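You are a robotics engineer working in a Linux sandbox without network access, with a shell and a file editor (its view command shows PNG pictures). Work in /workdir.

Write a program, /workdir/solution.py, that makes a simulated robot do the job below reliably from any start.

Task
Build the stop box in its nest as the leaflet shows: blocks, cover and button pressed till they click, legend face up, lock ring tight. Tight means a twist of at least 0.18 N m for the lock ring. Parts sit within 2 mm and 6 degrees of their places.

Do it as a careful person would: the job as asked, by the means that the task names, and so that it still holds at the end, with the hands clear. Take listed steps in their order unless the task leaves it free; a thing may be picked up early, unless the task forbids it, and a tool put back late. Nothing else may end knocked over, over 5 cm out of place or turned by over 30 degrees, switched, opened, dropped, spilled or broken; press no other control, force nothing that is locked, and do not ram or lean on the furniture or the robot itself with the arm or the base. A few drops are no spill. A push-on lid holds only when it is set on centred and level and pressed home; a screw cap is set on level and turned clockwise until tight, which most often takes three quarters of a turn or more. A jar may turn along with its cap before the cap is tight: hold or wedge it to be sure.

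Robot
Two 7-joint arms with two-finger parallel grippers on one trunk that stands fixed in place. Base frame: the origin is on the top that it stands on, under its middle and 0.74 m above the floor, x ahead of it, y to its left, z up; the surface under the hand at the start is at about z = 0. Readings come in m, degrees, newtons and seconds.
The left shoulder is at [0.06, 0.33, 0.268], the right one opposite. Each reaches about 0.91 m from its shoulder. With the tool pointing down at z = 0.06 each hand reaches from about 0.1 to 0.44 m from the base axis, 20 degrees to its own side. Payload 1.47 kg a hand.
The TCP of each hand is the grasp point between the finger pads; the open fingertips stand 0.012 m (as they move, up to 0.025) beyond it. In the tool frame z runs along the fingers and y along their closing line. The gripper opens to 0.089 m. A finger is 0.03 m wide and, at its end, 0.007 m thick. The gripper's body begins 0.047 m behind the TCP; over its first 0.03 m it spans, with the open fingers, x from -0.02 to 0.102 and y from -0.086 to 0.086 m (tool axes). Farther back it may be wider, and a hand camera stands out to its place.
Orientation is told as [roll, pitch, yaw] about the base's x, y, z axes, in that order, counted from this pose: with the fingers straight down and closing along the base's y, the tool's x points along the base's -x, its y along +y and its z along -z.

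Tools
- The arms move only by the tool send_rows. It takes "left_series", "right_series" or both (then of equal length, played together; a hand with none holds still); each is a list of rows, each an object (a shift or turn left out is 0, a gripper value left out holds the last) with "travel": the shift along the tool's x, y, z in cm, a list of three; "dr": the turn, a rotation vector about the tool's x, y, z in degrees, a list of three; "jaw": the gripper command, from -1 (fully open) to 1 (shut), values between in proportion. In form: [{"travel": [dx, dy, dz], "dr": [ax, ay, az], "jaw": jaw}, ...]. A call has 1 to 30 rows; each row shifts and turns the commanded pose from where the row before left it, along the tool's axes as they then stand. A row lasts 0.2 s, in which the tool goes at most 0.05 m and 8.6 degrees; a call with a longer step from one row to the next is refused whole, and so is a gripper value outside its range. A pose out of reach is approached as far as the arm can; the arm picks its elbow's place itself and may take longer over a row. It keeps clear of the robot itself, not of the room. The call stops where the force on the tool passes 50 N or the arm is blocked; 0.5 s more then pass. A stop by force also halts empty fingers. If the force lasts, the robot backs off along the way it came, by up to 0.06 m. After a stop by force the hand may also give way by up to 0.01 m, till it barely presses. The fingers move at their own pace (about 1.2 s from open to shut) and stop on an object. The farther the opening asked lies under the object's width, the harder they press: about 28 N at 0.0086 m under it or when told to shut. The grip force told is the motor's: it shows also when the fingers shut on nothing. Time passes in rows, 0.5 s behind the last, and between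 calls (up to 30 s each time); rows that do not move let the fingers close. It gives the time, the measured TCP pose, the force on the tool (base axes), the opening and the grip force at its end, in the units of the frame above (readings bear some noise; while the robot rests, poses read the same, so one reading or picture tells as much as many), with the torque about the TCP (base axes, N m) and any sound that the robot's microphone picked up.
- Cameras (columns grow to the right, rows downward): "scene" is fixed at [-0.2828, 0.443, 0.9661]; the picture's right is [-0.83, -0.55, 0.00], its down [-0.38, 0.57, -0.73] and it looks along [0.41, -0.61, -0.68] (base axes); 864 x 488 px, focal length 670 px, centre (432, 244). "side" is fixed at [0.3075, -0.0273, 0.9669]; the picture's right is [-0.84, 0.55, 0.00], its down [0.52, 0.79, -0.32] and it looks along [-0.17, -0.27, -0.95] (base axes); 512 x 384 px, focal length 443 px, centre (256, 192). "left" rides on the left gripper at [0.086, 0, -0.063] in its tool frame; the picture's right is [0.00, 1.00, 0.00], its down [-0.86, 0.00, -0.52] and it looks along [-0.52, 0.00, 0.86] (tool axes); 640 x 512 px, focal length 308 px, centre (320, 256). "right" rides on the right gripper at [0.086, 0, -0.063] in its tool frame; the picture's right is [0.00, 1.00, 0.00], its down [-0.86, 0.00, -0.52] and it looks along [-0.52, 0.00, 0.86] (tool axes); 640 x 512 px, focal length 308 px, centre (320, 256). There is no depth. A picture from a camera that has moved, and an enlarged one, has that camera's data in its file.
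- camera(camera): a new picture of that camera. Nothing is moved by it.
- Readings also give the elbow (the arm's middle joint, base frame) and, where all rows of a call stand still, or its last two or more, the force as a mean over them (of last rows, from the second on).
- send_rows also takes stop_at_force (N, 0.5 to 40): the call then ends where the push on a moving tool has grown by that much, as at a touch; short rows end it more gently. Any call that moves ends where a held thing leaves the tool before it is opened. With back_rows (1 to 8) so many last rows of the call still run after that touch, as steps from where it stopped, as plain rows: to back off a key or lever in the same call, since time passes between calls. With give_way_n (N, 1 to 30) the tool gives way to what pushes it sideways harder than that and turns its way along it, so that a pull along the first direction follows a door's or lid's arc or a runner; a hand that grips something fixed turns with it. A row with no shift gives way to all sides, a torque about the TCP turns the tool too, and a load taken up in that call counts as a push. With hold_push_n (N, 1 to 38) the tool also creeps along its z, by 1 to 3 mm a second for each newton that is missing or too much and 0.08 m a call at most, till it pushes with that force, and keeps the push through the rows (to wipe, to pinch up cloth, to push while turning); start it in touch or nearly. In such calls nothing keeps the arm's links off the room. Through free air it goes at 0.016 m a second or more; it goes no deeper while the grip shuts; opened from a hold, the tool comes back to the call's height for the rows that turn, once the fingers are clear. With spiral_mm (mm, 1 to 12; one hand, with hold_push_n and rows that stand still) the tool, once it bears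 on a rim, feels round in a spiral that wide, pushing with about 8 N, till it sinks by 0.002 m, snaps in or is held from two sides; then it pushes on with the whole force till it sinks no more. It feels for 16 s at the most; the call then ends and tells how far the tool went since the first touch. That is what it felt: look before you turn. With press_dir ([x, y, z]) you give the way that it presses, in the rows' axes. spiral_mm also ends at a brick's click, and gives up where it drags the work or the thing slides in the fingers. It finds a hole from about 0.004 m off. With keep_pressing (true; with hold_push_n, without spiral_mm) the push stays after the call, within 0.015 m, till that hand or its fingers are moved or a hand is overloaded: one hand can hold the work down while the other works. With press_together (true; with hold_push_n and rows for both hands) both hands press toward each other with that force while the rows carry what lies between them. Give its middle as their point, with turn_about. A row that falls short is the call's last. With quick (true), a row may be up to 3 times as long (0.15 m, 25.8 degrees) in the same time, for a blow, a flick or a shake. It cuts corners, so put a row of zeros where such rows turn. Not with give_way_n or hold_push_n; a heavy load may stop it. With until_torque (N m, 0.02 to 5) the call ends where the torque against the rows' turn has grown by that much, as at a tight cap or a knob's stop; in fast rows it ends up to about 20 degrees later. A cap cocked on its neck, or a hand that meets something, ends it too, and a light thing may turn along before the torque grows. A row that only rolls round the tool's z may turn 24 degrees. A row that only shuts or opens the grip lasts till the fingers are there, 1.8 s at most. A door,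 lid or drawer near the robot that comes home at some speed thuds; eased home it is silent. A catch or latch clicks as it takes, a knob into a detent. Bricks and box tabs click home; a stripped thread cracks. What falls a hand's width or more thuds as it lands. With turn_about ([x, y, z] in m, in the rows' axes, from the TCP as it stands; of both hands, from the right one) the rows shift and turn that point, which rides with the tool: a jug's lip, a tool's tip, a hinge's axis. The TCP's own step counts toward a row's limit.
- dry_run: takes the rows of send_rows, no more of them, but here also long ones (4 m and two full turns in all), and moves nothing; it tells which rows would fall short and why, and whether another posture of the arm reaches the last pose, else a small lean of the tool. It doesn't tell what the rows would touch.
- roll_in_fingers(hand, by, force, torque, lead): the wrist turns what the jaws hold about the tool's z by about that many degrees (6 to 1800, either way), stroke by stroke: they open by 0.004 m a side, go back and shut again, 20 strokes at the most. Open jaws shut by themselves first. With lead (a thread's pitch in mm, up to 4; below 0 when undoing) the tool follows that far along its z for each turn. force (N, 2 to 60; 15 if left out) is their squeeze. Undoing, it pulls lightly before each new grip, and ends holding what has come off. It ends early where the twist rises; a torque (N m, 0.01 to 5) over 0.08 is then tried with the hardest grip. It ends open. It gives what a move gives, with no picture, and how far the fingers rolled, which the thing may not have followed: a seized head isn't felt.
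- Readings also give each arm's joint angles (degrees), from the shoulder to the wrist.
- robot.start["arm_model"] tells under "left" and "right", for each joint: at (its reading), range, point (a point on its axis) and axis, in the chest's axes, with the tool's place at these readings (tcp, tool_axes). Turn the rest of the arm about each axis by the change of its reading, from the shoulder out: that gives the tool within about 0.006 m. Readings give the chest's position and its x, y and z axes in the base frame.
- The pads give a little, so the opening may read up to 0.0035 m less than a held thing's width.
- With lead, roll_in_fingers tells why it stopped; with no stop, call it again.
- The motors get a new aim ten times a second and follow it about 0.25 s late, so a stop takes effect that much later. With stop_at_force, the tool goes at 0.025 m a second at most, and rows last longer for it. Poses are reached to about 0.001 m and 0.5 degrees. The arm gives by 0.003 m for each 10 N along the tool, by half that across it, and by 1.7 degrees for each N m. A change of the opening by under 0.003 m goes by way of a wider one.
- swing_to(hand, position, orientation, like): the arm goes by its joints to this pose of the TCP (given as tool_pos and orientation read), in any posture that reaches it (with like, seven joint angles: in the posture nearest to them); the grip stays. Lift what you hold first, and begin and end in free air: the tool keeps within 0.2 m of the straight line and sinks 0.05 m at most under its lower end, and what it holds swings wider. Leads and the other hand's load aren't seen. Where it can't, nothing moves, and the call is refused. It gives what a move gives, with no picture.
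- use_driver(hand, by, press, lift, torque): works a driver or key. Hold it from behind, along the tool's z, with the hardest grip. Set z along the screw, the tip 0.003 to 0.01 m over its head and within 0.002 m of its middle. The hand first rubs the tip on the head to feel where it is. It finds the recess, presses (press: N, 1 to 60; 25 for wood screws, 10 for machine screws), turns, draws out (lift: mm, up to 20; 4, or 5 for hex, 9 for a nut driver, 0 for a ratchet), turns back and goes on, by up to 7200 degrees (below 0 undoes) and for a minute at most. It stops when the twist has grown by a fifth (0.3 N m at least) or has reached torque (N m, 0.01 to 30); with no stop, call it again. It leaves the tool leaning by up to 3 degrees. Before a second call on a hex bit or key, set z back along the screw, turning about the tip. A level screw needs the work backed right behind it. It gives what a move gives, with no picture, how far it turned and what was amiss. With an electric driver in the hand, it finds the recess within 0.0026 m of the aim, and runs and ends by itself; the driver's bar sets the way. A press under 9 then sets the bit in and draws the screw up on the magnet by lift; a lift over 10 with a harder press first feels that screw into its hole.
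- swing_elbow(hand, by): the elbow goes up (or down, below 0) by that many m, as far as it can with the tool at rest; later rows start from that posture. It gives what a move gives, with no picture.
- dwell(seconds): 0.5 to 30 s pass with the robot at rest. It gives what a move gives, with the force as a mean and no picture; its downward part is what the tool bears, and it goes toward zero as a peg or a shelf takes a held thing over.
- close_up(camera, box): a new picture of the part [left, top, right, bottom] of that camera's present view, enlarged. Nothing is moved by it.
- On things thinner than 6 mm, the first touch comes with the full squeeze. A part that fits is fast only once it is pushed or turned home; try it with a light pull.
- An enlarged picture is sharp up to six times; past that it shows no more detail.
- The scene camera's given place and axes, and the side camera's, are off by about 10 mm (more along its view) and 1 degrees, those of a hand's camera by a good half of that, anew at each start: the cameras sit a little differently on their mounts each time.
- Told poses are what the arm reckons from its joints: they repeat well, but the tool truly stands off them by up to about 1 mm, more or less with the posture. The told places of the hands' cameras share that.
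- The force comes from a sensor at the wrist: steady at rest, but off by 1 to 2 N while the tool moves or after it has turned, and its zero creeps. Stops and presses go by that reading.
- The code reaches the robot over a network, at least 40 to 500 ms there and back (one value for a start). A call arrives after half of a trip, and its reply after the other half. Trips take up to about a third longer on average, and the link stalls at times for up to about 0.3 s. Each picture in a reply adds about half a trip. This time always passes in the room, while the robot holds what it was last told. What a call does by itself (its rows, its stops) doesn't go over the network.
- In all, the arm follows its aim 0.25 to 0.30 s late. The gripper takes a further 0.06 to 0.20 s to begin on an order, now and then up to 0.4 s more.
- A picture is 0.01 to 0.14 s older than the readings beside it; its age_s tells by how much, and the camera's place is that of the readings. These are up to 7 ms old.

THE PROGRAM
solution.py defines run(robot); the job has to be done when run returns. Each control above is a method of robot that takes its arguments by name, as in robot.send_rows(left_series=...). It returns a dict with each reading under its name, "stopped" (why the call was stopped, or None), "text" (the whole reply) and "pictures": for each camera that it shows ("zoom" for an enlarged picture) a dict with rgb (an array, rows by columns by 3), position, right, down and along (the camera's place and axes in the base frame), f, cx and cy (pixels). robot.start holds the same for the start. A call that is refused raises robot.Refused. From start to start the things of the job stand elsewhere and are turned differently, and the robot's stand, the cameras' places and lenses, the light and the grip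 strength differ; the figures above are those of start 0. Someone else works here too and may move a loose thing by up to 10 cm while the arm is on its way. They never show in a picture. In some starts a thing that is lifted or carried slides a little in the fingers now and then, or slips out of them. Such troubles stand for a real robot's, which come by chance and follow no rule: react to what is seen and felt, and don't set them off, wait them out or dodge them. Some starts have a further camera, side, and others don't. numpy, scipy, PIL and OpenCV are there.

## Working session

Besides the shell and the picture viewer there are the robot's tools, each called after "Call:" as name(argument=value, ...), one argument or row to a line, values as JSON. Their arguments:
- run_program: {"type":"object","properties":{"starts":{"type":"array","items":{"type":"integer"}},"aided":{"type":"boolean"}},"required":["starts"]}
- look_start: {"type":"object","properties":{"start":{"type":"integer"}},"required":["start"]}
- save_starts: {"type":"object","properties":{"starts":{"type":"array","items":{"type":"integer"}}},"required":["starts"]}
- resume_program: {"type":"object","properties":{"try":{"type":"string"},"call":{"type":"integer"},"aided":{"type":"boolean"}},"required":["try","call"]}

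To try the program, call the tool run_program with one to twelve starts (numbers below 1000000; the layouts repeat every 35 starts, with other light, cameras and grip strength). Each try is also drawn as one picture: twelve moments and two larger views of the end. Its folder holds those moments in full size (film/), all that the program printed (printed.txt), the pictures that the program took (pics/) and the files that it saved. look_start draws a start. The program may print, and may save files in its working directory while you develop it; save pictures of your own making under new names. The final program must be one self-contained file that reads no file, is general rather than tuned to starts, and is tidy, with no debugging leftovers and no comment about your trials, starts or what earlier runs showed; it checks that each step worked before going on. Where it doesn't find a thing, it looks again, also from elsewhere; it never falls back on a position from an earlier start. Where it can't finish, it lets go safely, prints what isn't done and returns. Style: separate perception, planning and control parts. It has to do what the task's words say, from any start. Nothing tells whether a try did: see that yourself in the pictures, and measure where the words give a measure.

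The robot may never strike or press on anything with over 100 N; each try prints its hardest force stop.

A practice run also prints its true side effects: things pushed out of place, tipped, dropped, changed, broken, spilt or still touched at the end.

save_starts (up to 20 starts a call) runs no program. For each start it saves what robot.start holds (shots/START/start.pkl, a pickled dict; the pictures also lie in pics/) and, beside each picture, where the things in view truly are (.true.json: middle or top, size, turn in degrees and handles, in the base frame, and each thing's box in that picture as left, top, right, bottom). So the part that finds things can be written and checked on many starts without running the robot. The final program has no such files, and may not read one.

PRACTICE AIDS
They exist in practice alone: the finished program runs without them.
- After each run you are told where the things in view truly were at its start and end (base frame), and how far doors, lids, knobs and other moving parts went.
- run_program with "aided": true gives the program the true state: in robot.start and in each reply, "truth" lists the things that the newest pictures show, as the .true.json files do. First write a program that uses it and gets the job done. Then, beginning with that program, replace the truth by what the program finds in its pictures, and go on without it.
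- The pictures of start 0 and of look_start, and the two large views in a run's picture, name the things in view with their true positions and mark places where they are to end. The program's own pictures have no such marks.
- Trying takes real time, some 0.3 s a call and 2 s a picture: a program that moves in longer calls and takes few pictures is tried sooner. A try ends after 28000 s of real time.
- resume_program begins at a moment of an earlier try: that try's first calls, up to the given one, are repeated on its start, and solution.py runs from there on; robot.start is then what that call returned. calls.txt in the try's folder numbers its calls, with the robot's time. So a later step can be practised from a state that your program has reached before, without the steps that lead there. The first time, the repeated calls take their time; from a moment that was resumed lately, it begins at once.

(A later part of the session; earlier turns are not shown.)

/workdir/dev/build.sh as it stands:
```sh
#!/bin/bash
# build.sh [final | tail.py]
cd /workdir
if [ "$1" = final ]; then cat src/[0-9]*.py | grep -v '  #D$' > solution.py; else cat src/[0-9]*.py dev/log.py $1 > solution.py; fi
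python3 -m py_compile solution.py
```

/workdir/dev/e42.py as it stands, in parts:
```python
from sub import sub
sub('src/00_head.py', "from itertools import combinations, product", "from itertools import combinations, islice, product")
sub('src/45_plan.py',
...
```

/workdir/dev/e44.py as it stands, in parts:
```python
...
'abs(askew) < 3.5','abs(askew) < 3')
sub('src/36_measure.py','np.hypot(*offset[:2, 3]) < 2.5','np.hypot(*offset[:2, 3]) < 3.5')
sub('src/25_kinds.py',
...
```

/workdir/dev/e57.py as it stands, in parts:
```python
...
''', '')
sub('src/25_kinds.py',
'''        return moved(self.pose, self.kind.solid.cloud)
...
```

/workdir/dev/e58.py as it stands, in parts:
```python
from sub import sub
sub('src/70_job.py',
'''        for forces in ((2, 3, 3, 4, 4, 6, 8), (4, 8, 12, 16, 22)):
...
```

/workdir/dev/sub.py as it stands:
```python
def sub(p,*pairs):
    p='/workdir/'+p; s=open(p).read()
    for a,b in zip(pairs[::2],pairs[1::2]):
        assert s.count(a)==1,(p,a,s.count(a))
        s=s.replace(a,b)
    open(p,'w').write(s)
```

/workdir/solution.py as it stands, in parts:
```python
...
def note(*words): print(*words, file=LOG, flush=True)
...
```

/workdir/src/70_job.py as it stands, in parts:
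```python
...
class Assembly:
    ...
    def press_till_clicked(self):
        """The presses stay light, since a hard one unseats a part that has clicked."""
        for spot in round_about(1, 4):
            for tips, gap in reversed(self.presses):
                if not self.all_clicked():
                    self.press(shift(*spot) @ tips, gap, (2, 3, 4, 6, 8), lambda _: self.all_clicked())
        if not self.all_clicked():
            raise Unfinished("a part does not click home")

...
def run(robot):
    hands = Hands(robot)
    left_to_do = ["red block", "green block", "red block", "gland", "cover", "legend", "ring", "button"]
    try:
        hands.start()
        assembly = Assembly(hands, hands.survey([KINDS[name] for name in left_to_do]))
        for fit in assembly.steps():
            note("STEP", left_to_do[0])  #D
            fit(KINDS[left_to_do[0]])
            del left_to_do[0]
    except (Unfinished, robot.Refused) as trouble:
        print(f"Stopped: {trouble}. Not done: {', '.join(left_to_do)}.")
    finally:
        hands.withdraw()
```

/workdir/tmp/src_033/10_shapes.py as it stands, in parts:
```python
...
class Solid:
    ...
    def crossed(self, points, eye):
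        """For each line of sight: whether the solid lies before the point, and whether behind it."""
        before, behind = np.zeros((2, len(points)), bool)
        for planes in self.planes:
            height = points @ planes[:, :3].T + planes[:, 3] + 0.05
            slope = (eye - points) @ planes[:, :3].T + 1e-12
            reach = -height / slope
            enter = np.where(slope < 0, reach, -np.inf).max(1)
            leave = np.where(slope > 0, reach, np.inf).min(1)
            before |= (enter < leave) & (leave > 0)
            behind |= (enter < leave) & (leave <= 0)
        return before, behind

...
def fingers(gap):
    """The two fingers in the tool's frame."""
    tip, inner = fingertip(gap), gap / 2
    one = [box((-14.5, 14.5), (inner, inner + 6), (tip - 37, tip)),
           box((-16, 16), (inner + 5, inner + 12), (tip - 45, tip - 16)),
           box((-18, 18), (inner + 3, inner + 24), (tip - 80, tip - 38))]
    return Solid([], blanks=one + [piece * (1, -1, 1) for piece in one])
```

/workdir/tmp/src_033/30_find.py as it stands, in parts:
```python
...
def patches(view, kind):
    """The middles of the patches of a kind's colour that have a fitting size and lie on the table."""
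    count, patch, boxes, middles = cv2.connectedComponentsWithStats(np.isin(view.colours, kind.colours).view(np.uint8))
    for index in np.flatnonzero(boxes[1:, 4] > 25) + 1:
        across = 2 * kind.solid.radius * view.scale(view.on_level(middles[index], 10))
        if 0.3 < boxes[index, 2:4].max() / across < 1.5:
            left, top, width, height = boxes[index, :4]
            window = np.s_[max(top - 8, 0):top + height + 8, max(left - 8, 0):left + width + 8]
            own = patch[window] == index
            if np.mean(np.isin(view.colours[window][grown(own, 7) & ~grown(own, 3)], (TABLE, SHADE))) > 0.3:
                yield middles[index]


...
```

```bash
cd /workdir; cat src/40_chain.py src/45_plan.py
```

```text
# ======================================================================================
# Planning: postures, grasps and routes
# ======================================================================================

ROUTE_HEIGHTS = (150, 200, 260, 330, 400)
HOVER = 55  # how far over its place on a part a hand waits and looks


class Chain:
    """The seven joints of an arm."""

    def __init__(self, model, chest):
        self.rest = np.array(model["at"])
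        self.limits = np.array(model["range"]) + (3, -3)
        self.points = moved(chest, np.multiply(model["point"], 1000))
        self.axes = np.array(model["axis"]) @ chest[:3, :3].T
        self.axes /= np.linalg.norm(self.axes, axis=1, keepdims=True)
        tool = shift(*np.multiply(model["tcp"], 1000))
        tool[:3, :3] = Rotation.from_matrix(np.transpose(model["tool_axes"])).as_matrix()
        self.tool = chest @ tool
        self.foot = self.points[0, :2]

    def forward(self, joints):
        """The tool's pose, and a point on each joint's axis with its direction."""
        frame, points, axes = np.eye(4), [], []
        for point, axis, angle in zip(self.points, self.axes, joints - self.rest):
            points.append(moved(frame, point))
            axes.append(frame[:3, :3] @ axis)
            step = turn(*axis * angle)
            step[:3, 3] = point - step[:3, :3] @ point
            frame = frame @ step
        return frame @ self.tool, np.array(points), np.array(axes)

    def bearing(self, pose):
        x, y = pose[:2, 3] - self.foot
        return np.degrees(np.arctan2(y, x))

    def posture(self, goal):
        """The joint angles for a pose, or None. The elbow is on top, and leans a little when tightly folded."""
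        sense, bearing = np.sign(self.axes[0, 2]), self.bearing(goal)
        if abs(bearing) > 125:
            return None
        joints = np.array([sense * bearing, 0, 0, 130, 0, 50, sense * wrap(bearing - heading(goal))])
        for _ in range(25):
            tool, points, axes = self.forward(joints)
            miss = np.r_[(goal[:3, 3] - tool[:3, 3]) / 4, tool[:3, :3] @ turn_between(tool, goal)]
            slopes = np.vstack([np.radians(np.cross(axes, tool[:3, 3] - points)).T / 4, axes.T])
            elbow = np.clip(165 - joints[3], -12, 0) - joints[2]
            step = np.linalg.lstsq(np.vstack([slopes, 0.01 * np.eye(7)[2]]), np.r_[miss, 0.01 * elbow], rcond=None)[0]
            before, joints = joints, np.clip(joints + step / max(1, np.abs(step).max() / 30), *self.limits.T)
            if np.abs(joints - before).max() < 0.05:
                break
        return joints if np.linalg.norm(miss) < 0.3 else None

    def reaches(self, goal, hover=None):
        """Whether the arm can come down to a pose, straight or by way of another, with its links clear of the trunk.

        Near its foot it gains a little more by leaning its elbow.
        """
        outward = turn(z=self.bearing(goal))[:3, 0]
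        if self.posture(goal) is None and self.posture(shift(*20 * outward) @ goal) is None:
            return False
        above = self.posture(at_height(goal if hover is None else hover, ROUTE_HEIGHTS[0]))
        if above is None:
            return False
        joints = self.forward(above)[1]
        return np.linalg.norm(np.linspace(joints[:-1, :2], joints[1:, :2], 12), axis=2).min() > 88


STATIONS = [hand_at(x, y, 380, side, tilt) for x, y, side, tilt in (
    (380, -480, -25, -19), (300, -400, -10, -12), (360, -230, 0, 0), (250, -150, 45, -19), (400, -50, 35, -19),
    (340, 60, 20, 0))]
MORE_STATIONS = [hand_at(x, y, 380, side, tilt) for x, y, side, tilt in (
    (200, 120, 70, -19), (340, -520, -20, 0), (200, -520, -60, -19))]
PARKING = {"left": hand_at(290, 523, 380, 40), "right": hand_at(290, -523, 380, -40)}
TILT_LIMITS = -72, 32  # beyond these the wrist or the camera would meet the table
LOWEST_TIP = 0.5


def in_work_area(point):
    return -30 < point[0] < 640 and -740 < point[1] < 400


def hand_boxes(opening, width=0, load=None):
    """The low and high corners of boxes that fill the hand's half of positive y, as it closes on a width."""
    tip, inner, outer = fingertip(width or opening), width / 2, opening / 2
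    held = [moved(load.held, load.kind.solid.corners)] if load else []
    return np.array([((-15, inner, tip - 18), (15, outer + 7, tip)),
                     ((-17.5, inner, tip - 44), (17.5, outer + 13, tip - 18)),
                     ((-19, -40, -50), (19, outer + 26, tip - 44)),
                     ((-22, -60, -100), (22, max(outer + 42, 60), -47)),
                     ((-42, -55, -330), (42, 55, -90)),
                     ((0, -22, -125), (104, 22, -55)),
                     ((100, -22, -125), (118, 22, -70))] + [(part.min(0), part.max(0)) for part in held], float)


def clearance(cloud, tool, boxes):
    """How far a cloud of points stays from the hand, up to 40; negative where it reaches in."""
    local = moved(inverse(tool), cloud)
    local[:, 1] = np.abs(local[:, 1])
    local = local[((local > boxes[:, 0].min(0) - 40) & (local < boxes[:, 1].max(0) + 40)).all(1), None]
    outside = np.maximum(boxes[:, 0] - local, local - boxes[:, 1])
    return np.min(np.linalg.norm(np.maximum(outside, 0), axis=2) + np.minimum(outside.max(2), 0), initial=40)


def lowest_of_hand(tool, width):
    """The height of the fingertips' lowest corner, or of the rest of the hand less a margin."""
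    boxes, up = hand_boxes(width + 4, width), tool[2, :3] * (1, 0, 1)
    heights = (boxes * up).min(1).sum(1) - boxes[:, 1, 1] * abs(tool[2, 1])
    return tool[2, 3] + min(heights[0], heights[1] - 2, heights[2:].min() - 5)


def righting_tilt(held, otherwise=0.0):
    """The tilt of the hand that brings a held part nearest to upright, and the lean that is then left."""
    x, y, z = held[:3, 2]
    wanted, middle = np.degrees(np.arctan2(-x, -z)), np.mean(TILT_LIMITS)
    tilt = np.clip(middle + wrap(wanted - middle) if abs(y) < 0.5 else otherwise, *TILT_LIMITS)
    return tilt, lean(hand_at(0, 0, 0, 0, tilt) @ held)


@dataclass(eq=False)
class Grasp:
    """How a hand takes a part. A final grasp lets it go straight into the box."""
    side: str
    tool: np.ndarray
    part: np.ndarray  # the pose of the part once the fingers have closed
    width: float
    opening: float
    final: bool
    merit: float

    def above(self, height):
        """The pose from which the fingers come down on both sides of the part."""
        across = self.tool[:3, 1]
        way = UP - across * across[2]
        return shift(*way * height / way[2]) @ self.tool

    @cached_property
    def hover(self):
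        """Where the hand waits over the part. A tilted one is drawn back toward its wrist."""
        back = -self.tool[:3, 2]
        return shift(*70 * back) @ self.above(HOVER - 70 * back[2])

    def resembles(self, other):
        return self.side == other.side and self.width == other.width and self.final == other.final \
            and distance(self.tool, other.tool) < 15 and angle_between(self.tool, other.tool) < 12

    def repeats(self, other):
        """Whether two grasps do the same to a part that lies the same way up, wherever that is."""
        return self.width == other.width and abs(lean(self.part) - lean(other.part)) < 10 \
            and abs(lean(self.tool) - lean(other.tool)) < 5


class Load:
    """A part in a hand. held is its pose in the tool's frame; the fingers centre it as they close."""

    def __init__(self, thing, grasp, tool, width):
        self.kind, self.grasp, self.width = thing.kind, grasp, width
        self.held = shift(*moved(inverse(tool), grasp.tool[:3, 3]) * (1, 0, 1)) @ inverse(grasp.tool) @ grasp.part
        self.as_taken = self.held
        self.upright = lean(thing.pose) < 4

    @property
    def askew(self):
        """Whether the part has swung or slid so far that the fingers would not fit beside it in the box."""
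        slide = moved(self.held @ inverse(self.as_taken), (0, 0, fingertip(self.width) - 6))
        note("ASKEW", self.kind.name, "%.1f" % angle_between(self.held, self.as_taken), slide)  #D
        return angle_between(self.held, self.as_taken) > 8 or abs(slide[0]) > 3.5

    def tool_for(self, pose):
        return pose @ inverse(self.held)

    def lowered(self, spot, side):
        """The tool's pose that sets the part down on a spot, as near to upright as it can."""
        tool = hand_at(0, 0, 0, side, righting_tilt(self.held)[0])
        part = Thing(self.kind, tool @ self.held)
        bottom = min(part.cloud[:, 2].min(), lowest_of_hand(tool, self.grasp.width) - 1)
        return shift(*spot - part.middle[:2], -bottom) @ tool


def final_grasps(thing):
    if lean(thing.pose) < 4:
        for (rank, grip), part in product(enumerate(thing.kind.grips), thing.kind.alike(thing.pose)):
            tool = part @ grip.tool
            tool = shift(z=max(0, LOWEST_TIP - lowest_of_hand(tool, grip.width))) @ tool
            yield Grasp("right", tool, thing.pose, grip.width, grip.width + 15, True, 16 - 4 * rank)


def slope(direction):
    return np.degrees(np.arcsin(np.clip(direction[2], -1, 1)))


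def nudges(thing, faces):
    """Turns that the fingers can give a part as they close on two faces: none, on the spot, or toward upright."""
    yield np.zeros(3)
    if thing.kind.period:
        yield from np.outer((20, -20), UP)
        across = (thing.pose @ faces.frame)[:3, 1]
        if 6 < abs(slope(across)) < 30:
            yield slope(across) * np.cross(UP, across) / np.hypot(*across[:2])


def moving_grasps(thing, faces, nudge):
    """Grasps by which a part can be carried to the open table, and be turned upright on the way."""
    thing = Thing(thing.kind, shift(*thing.middle) @ turn(*nudge) @ shift(*-thing.middle) @ thing.pose)
    frame = thing.pose @ faces.frame
    for across, tilt in product((frame[:3, 1], -frame[:3, 1]), (0, 15, -15, 31, -30, -45, -62)):
        if abs(slope(across)) < 50:
            side = np.degrees(np.arctan2(across[1], across[0])) + 90
            tool = shift(*frame[:3, 3]) @ turn(z=side) @ turn(x=-slope(across)) @ hand_at(0, 0, 0, 0, tilt)
            tilt_down, lean_left = righting_tilt(inverse(tool) @ thing.pose)
            merit = -0.2 * abs(tilt) - 0.1 * abs(tilt_down) - 0.2 * abs(slope(across)) - np.abs(nudge) @ (1, 1, 2) \
                - 0.4 * lean_left - 2 * np.clip(lean_left - thing.kind.steady, 0, 10)
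            for placed, hold in finger_places(thing, faces, tool, tilt_down):
                for side, margin in product(("right", "left"), (20,) if nudge.any() else (16, 8)):
                    yield Grasp(side, placed, thing.pose, faces.width, faces.width + margin, False,
                                merit - 15 * (1 - hold) - 20 * (side == "left") - 0.75 * (16 - margin))


def finger_places(thing, faces, centred, tilt_down):
    """Shifts of a tool from the middle of two faces that keep it off the table, with how well each one holds."""
    points, tip = moved(inverse(centred) @ thing.pose, faces.points), fingertip(faces.width)
    put_down = hand_at(0, 0, 0, 0, tilt_down)
    put_down[2, 3] = -moved(put_down @ inverse(centred) @ thing.pose, thing.kind.solid.corners)[:, 2].min()
    spare = [(lowest_of_hand(tool, faces.width) - least, tool[2])
             for tool, least in ((centred, LOWEST_TIP), (put_down, -2 if thing.kind.thin else 2))]
    for x in (0, 7, -7, 13, -13, 19, -19):
        deepest = min(14 - tip, *((height + x * up[0]) / -up[2] for height, up in spare))
        for z in deepest - np.array([0, 3, 8, 14, 20]):
            behind_tip = z + tip - points[:, 2]
            depth = np.min([14.5 - np.abs(points[:, 0] - x), behind_tip + 1, 34 - behind_tip], axis=0)
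            hold = np.mean(np.clip(depth / 3, 0, 1)) * max(1, np.prod(faces.size) / 250)
            if hold > 0.12:
                yield centred @ shift(x, 0, z), np.sqrt(min(hold, 1)) - 0.005 * abs(x)


class Planner:
    """Chooses grasps, free places on the table, viewpoints and routes among the things and the room."""

    def __init__(self, chains):
        self.chains = chains
        self.room = Room([], [])
        self.fixed, self.loose = [], []
        self.tried = []  # grasps that did not bring the present part into the box

    def from_box(self, point):
        return apart(point, self.fixed[0].middle)

    def in_box(self, thing, below):
        """Whether a part lies between the walls of the box, with its top below that height."""
        return self.from_box(thing.middle) < 25 and thing.cloud[:, 2].max() < below

    def obstacles(self, without=None, around=None):
        things = [thing for thing in self.fixed + self.loose if thing is not without]
        cloud = np.vstack([self.room.cloud, *(thing.cloud for thing in things)])
        return cloud if around is None else cloud[np.linalg.norm(cloud[:, :2] - around[:2], axis=1) < 300]

    def winding(self, side, tool):
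        wound = abs(wrap(self.chains[side].bearing(tool) - heading(tool)))
        return 0.01 * wound + 0.3 * max(wound - 130, 0)

    def awkwardness(self, side, tool, boxes, cloud):
        """Lack of room round the hand counts most, then a wrist that is wound up."""
        if self.room.buries(moved(tool, boxes.mean(1))):
            return np.inf
        room = clearance(cloud, tool, boxes)
        return max(20 - room, 0) + 2 * max(4 - room, 0) + 6 * max(-room, 0) + self.winding(side, tool)

    def grasps(self, thing, goal=None, earlier=None):
        """Grasps of a part, the best first; the next one is for when the arm does not reach the last.

        goal is the pose that the part has to take, if it may not be turned otherwise. With an earlier grasp they
        are for the same arm, and one like it is preferred.
        """
        cloud, grasps = self.obstacles(thing, thing.middle), list(final_grasps(thing))
        for faces in thing.kind.faces:
            for nudge in nudges(thing, faces):
                grasps += moving_grasps(thing, faces, nudge)
        queue = [(-grasp.merit - 6 * bool(earlier and grasp.resembles(earlier)), index, False)
                 for index, grasp in enumerate(grasps) if not earlier or grasp.side == earlier.side]
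        heapq.heapify(queue)
        barred = []
        while queue:
            cost, index, weighed = heapq.heappop(queue)
            grasp = grasps[index]
            chain = self.chains[grasp.side]
            out = apart(grasp.tool[:3, 3], chain.foot)
            if any(out < other_out + 4 and grasp.resembles(other) for other, other_out in barred):
                continue
            if not weighed:
                boxes = hand_boxes(grasp.opening, grasp.width)
                cost += max(self.awkwardness(grasp.side, tool, boxes, cloud) for tool in (grasp.tool, grasp.hover))
                cost += sum(32 * grasp.resembles(other) + 8 * grasp.repeats(other) for other in self.tried)
                if grasp.final and goal is not None:
                    cost += self.winding(grasp.side, goal @ inverse(thing.pose) @ grasp.tool)
                if cost < np.inf:
                    heapq.heappush(queue, (cost, index, True))
                continue
            barred.append((grasp, out))
            if chain.reaches(grasp.tool, grasp.hover):
                grasp.cost = cost  #D
                yield grasp

    def drag(self, thing):
        """Where the shut fingers press on a part that is hemmed in, and the level shift that gives it most room."""
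        own, cloud = thing.cloud, self.obstacles(thing, thing.middle)
        walls = cKDTree(cloud[cloud[:, 2] > thing.middle[2], :2])
        way = max(product(range(-16, 17), repeat=2),
                  key=lambda way: np.log(np.minimum(walls.query(own[:, :2] + way)[0], 14) + 0.1).mean())
        tools = [hand_at(*thing.middle[:2], own[:, 2].max() + fingertip(0), side) for side in range(0, 360, 15)]
        tool = min(tools, key=lambda tool: self.awkwardness("right", tool, hand_boxes(0), cloud))
        return Grasp("right", tool, thing.pose, 0, 0, False, 0), way

    def hindrance(self, part, width, cloud):
        """How awkward it would be to right a part that is set down like this; it tips the way that it leans."""
        if lean(part.pose) < part.kind.steady:
            return 0
        toward = np.degrees(np.arctan2(part.pose[1, 2], part.pose[0, 2]))
        tool = hand_at(*part.middle[:2], 35, toward, 20) @ shift(x=15)
        return min(self.awkwardness("right", tool, hand_boxes(width + 16, width), cloud), 60)

    def places(self, side, load, near):
        """Poses of the tool that set a held part down where the right hand can take it again, the best first."""
        cloud, boxes = self.obstacles(), hand_boxes(load.grasp.opening, load.grasp.width)
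        spots = self.room.cells[::2, ::2].reshape(-1, 2)
        reach = np.linalg.norm(spots - self.chains["right"].foot, axis=1)
        spots = spots[(reach > 250) & (reach < 520) & (spots[:, 0] > 180)]
        room = np.minimum(cKDTree(cloud[:, :2]).query(spots)[0],
                          cKDTree(cloud[cloud[:, 2] > 90, :2]).query(spots)[0] - 40)
        merits = np.minimum(room, 85) - 0.05 * np.linalg.norm(spots - near[:2, 3], axis=1)
        for grasp in self.tried[:-1]:
            merits -= 15 * (np.linalg.norm(spots - grasp.tool[:2, 3], axis=1) < 60)
        options = []
        for spot in spots[np.argsort(-merits)[:200:5]]:
            close, tools = self.obstacles(around=spot), [load.lowered(spot, angle) for angle in range(0, 360, 20)]
            costs = [self.awkwardness(side, tool, boxes, close)
                     + self.hindrance(Thing(load.kind, tool @ load.held), load.width, close) / 2 for tool in tools]
            for cost, index in sorted(zip(costs, range(len(tools)))):
                if cost < np.inf and self.chains[side].reaches(tools[index]):
                    if cost < 8:
                        yield tools[index]
                    else:
                        options.append((cost, tools[index]))
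                    break
        yield from (tool for _, tool in sorted(options, key=SCORE)[:3])
        yield load.grasp.tool

    def viewpoints(self, point, away, count):
        """Poses from which the right hand looks at a point from different sides, about that far away if it can."""
        cloud, boxes, options = self.obstacles(around=point), hand_boxes(FULL_GAP), []
        stands = (0, -8), (60, 0), (120, -25), (140, 25), (220, -40), (220, 40)  # how much farther, and the tilt
        for (more, tilt), side in product(stands, range(0, 360, 30)):
            tool = hand_at(*point, side, tilt) @ shift(z=-away - more)
            cost = self.awkwardness("right", tool, boxes, cloud)
            if cost < 10 and self.chains["right"].posture(tool) is not None and self.chains["right"].reaches(tool):
                sight = (tool @ CAMERA_MOUNT)[:3, 3] - point
                options.append((cost + 0.05 * more, tool, sight / np.linalg.norm(sight)))

        def merit(choice):
            spread = min(np.linalg.norm(first[2] - second[2]) for first, second in combinations(choice, 2))
            return 50 * min(spread, 0.6) - np.mean([option[0] for option in choice])

        best = max(combinations(sorted(options, key=SCORE)[:40], count), key=merit, default=options)
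        return sorted((option[1] for option in best),
                      key=lambda tool: wrap(heading(tool) - self.chains["right"].bearing(tool)))

    def route(self, side, start, joints, goal, gap, load, heights):
        """Poses to swing through from above the start, where the arm has these joint angles, to above the goal.

        They are as low as the things allow, and step aside from a tall one before the hand turns.
        """
        chain, cloud, boxes, options = self.chains[side], self.obstacles(), hand_boxes(gap, load=load), []

        def aside(pose):
            ways = pose[:2, 3] - cloud[cloud[:, 2] > min(pose[2, 3], 250), :2]
            way = ways[np.linalg.norm(ways, axis=1).argmin()]
            return shift(*90 * way / (np.linalg.norm(way) + 1e-6)) @ pose

        for height, detours in sorted(product(heights, ((), (0,), (1,), (0, 1))),
                                      key=lambda way: way[0] + 120 * len(way[1])):
            ends = [at_height(pose, max(height, pose[2, 3])) for pose in (start, goal)]
            poses = [ends[0], *(aside(ends[end]) for end in detours), ends[1]]
            postures = [chain.posture(pose) for pose in poses]
            if postures[0] is None and distance(ends[0], start) < 60:
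                postures[0] = joints
            if all(posture is not None for posture in postures):
                tall = cloud[cloud[:, 2] > height - 110]
                rooms = [clearance(tall, chain.forward(posture)[0], boxes) for a, b in zip(postures, postures[1:])
                         for posture in np.linspace(a, b, 2 + int(np.abs(b - a).max() / 4))]
                if min(rooms) >= min(25, max(min(rooms[0], rooms[-1]) - 4, 2)):
                    return poses
                options.append((min(rooms) - 0.01 * height - len(detours), poses))
        return max(options, key=SCORE, default=(0, None))[1]
```

```bash
cd /workdir/dev; cat > e59.py <<'EOF'
import re, glob
from sub import sub
def rx(path, *pairs):
    p = '/workdir/' + path; s = open(p).read()
    for a, b in pairs:
        s, n = re.subn(a, b, s); print(path, a, n)
    open(p, 'w').write(s)
rx('src/00_head.py', (r'def box\(', 'def cuboid('))
rx('src/10_shapes.py', (r'\bbox\(', 'cuboid('))
rx('src/25_kinds.py', (r'(?<![_\w])spots\(', 'dots('), (r'round_spots\(', 'dots_round('), (r'marks=marks\(', 'marks=dark_marks('), (r'def marks\(', 'def dark_marks('))
rx('src/36_measure.py', (r'\bscreens\(things', 'screens_of(things'))
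sub('src/70_job.py',
'''"""The presses stay light, since a hard one unseats a part that has clicked."""''',
'''"""Presses lightly, at one spot after another, till every part that has been fitted has clicked."""''',
'''    except (Unfinished, robot.Refused) as trouble:
''', '''    except Exception as trouble:
        note(traceback.format_exc() if not isinstance(trouble, Unfinished) else trouble)  #D
''')
EOF
PYTHONPATH=.:$PYTHONPATH python3 e59.py; ./build.sh final; cd ..; awk 'length>120{print FILENAME":"FNR": "length}' solution.py; python3 -m pyflakes solution.py; python3 -m pycodestyle --max-line-length=120 solution.py | head -30; grep -n "cuboid(" solution.py | cut -c1-150; grep -n "dots" solution.py | cut -c1-150
```

```text
src/00_head.py def box\( 1
src/10_shapes.py \bbox\( 16
src/25_kinds.py (?<![_\w])spots\( 8
src/25_kinds.py round_spots\( 2
src/25_kinds.py marks=marks\( 5
src/25_kinds.py def marks\( 1
src/36_measure.py \bscreens\(things 4
solution.py:608: 121
94:def cuboid(xs, ys, zs, chamfer=0.0):
236:BLOCK = Solid([cuboid((-6.05, 6.05), (-17.1, 17.1), (0, 40.4), 1.1)], blanks=[cuboid((-2.5, 2.5), (-4, 4), (39, 44))])
237:GLAND = Solid([cuboid((-4.7, -1.7), (-13.1, 13.1), (0, 20.7)), cuboid((1.7, 4.7), (-13.1, 13.1), (0, 20.7)),
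240:              blanks=[cuboid((-1.8, 1.8), (-9.7, 9.7), (0, 20.7))], creases=True)
241:COVER = Solid([cuboid((-34.15, 34.15), (-34.15, 34.15), (5.2, 33.4), 1.5),
250:WALLS = [moved(turn(z=angle), cuboid((31, 34.5), (-34.5, 34.5), (6, 36))) for angle in (0, 90, 180, 270)]
251:NEST = Solid([cuboid((-55.35, 55.35), (-55.35, 55.35), (0, 6))],
252:             blanks=[*WALLS, cuboid((-40, 40), (-40, 40), (6, 16))], spacing=3)
253:STAND = Solid([], blanks=[cuboid((-28, 28), (-28, 28), (0, 7)), lathe((16, 7), (16, 16), sides=12),
255:RIM = Solid([], blanks=[cuboid((-30, 30), (-30, 30), (6, 7))], marks=rim_marks(), spacing=2)
256:SLOT = Solid([], blanks=[cuboid((-30, 30), (-30, 30), (6, 7))], marks=slot_marks(), spacing=1)
257:TRUNK = Solid([], blanks=[lathe((50, 0), (50, 62), sides=24), cuboid((-60, 78), (-26, 26), (100, 127)),
272:    one = [cuboid((-14.5, 14.5), (inner, inner + 6), (tip - 37, tip)),
273:           cuboid((-16, 16), (inner + 5, inner + 12), (tip - 45, tip - 16)),
274:           cuboid((-18, 18), (inner + 3, inner + 24), (tip - 80, tip - 38))]
589:def dots(xs, ys, z, facing=UP):
594:def dots_round(radius, height):
608:    marks=dark_marks(0, dots((-1, 1), (-2, 2), 44), *(dots([2.5 * way], (-2, 0, 2), 42, (way, 0, 0)) for way in (1, -1)),
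609:                *(dots((-1.2, 0, 1.2), [4 * way], 42, (0, way, 0)) for way in (1, -1))))
622:         flip=flip_at(10.25), marks=dark_marks(1.5, dots((-1.9, 1.9), range(-8, 9, 2), 0, (0, 0, -1)))),
625:         flip=flip_at(19.3), marks=dark_marks(0, dots_round(11.1, 41))),
629:         marks=dark_marks(1.5, dots(np.arange(-15.5, 15, 2), (20.5, 22), 2.9),
630:                     dots(np.arange(-8.5, 10, 2), (-21.5, -18.5), 2.9))),
635:         flip=flip_at(17.5), marks=dark_marks(11, dots((-2, 2), (-2, 2), 0, (0, 0, -1)))))}
python3.13: No module named pyflakes
python3.13: No module named pycodestyle
```

```bash
cd /workdir/dev; cat > e60.py <<'EOF'
from sub import sub
sub('src/25_kinds.py',
'''    marks=dark_marks(0, dots((-1, 1), (-2, 2), 44), *(dots([2.5 * way], (-2, 0, 2), 42, (way, 0, 0)) for way in (1, -1)),
                *(dots((-1.2, 0, 1.2), [4 * way], 42, (0, way, 0)) for way in (1, -1))))
''',
'''    marks=dark_marks(0, dots((-1, 1), (-2, 2), 44),
                     *(dots([2.5 * way], (-2, 0, 2), 42, (way, 0, 0)) for way in (1, -1)),
                     *(dots((-1.2, 0, 1.2), [4 * way], 42, (0, way, 0)) for way in (1, -1))))
''',
'''                     dots(np.arange(-8.5, 10, 2)''', '''                          dots(np.arange(-8.5, 10, 2)''')
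EOF
PYTHONPATH=.:$PYTHONPATH python3 e60.py
cat > lint.py <<'EOF'
import ast, re, sys, collections
src = open('/workdir/solution.py').read(); tree = ast.parse(src); lines = src.split('\n')
words = collections.Counter(re.findall(r'\w+', src))
for n in ast.walk(tree):
    if isinstance(n, (ast.FunctionDef, ast.ClassDef)) and words[n.name] < 2 and not n.name.startswith('__'): print('unused def', n.name)
    if isinstance(n, (ast.Import, ast.ImportFrom)):
        for a in n.names:
            if words[a.asname or a.name] < 2: print('unused import', a.name)
    if isinstance(n, ast.Attribute) and isinstance(n.ctx, ast.Store) and words[n.attr] < 2: print('unused attr', n.attr)
    if isinstance(n, ast.FunctionDef):
        st = {m.id for m in ast.walk(n) if isinstance(m, ast.Name) and isinstance(m.ctx, ast.Store)} | {a.arg for a in n.args.args}
        ld = {m.id for m in ast.walk(n) if isinstance(m, ast.Name) and isinstance(m.ctx, ast.Load)}
        for v in st - ld - {'_', 'self'}: print('unused local', n.name, v)
top = {t.id for n in tree.body if isinstance(n, ast.Assign) for m in n.targets for t in ast.walk(m) if isinstance(t, ast.Name)}
for v in top:
    if words[v] < 2: print('unused const', v)
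defs = top | {n.name for n in tree.body if isinstance(n, (ast.FunctionDef, ast.ClassDef))}
for n in ast.walk(tree):
    if isinstance(n, ast.FunctionDef):
        st = {m.id for m in ast.walk(n) if isinstance(m, ast.Name) and isinstance(m.ctx, ast.Store)} | {a.arg for a in n.args.args}
        for v in st & defs: print('shadow', n.name, v)
import builtins
known = defs | set(dir(builtins)) | {a.asname or a.name for n in ast.walk(tree) if isinstance(n, (ast.Import, ast.ImportFrom)) for a in n.names}
known |= {m.id for m in ast.walk(tree) if isinstance(m, ast.Name) and isinstance(m.ctx, ast.Store)} | {m.arg for m in ast.walk(tree) if isinstance(m, ast.arg)} | {m.name for m in ast.walk(tree) if isinstance(m, (ast.FunctionDef, ast.ExceptHandler))}
for m in ast.walk(tree):
    if isinstance(m, ast.Name) and m.id not in known: print('undefined', m.id, m.lineno)
for i, l in enumerate(lines):
    if len(l) > 120: print('long', i + 1)
    if l != l.rstrip(): print('trailing', i + 1)
    if l.startswith('# ====') and i and not lines[i - 1].startswith('#') and (lines[i-1], lines[i-2], lines[i-3] == '') != ('', '', False): print('section spacing', i + 1)
    if l == '' and lines[i-1] == '' and lines[i-2] == '' and i > 2: print('3 blanks', i + 1)
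print(len(lines), 'lines')
EOF
./build.sh final; python3 lint.py
```

```text
unused local patches count
unused def run
shadow crossed slope
section spacing 277
2336 lines
```

```bash
cd /workdir/dev; cat > e61.py <<'EOF'
from sub import sub
sub('src/30_find.py', 'count, patch, boxes, middles = cv2', '_, patch, boxes, middles = cv2')
sub('src/10_shapes.py', '''            slope = (eye - points) @ planes[:, :3].T + 1e-12
            reach = -height / slope
            enter = np.where(slope < 0, reach, -np.inf).max(1)
            leave = np.where(slope > 0, reach, np.inf).min(1)
''', '''            rise = (eye - points) @ planes[:, :3].T + 1e-12
            reach = -height / rise
            enter = np.where(rise < 0, reach, -np.inf).max(1)
            leave = np.where(rise > 0, reach, np.inf).min(1)
''', '''for piece in one])
''', '''for piece in one])

''')
EOF
PYTHONPATH=.:$PYTHONPATH python3 e61.py; ./build.sh final; python3 lint.py; cp ../solution.py /workdir/dev/final_e61.py; ./build.sh
```

```text
unused def run
2337 lines
```

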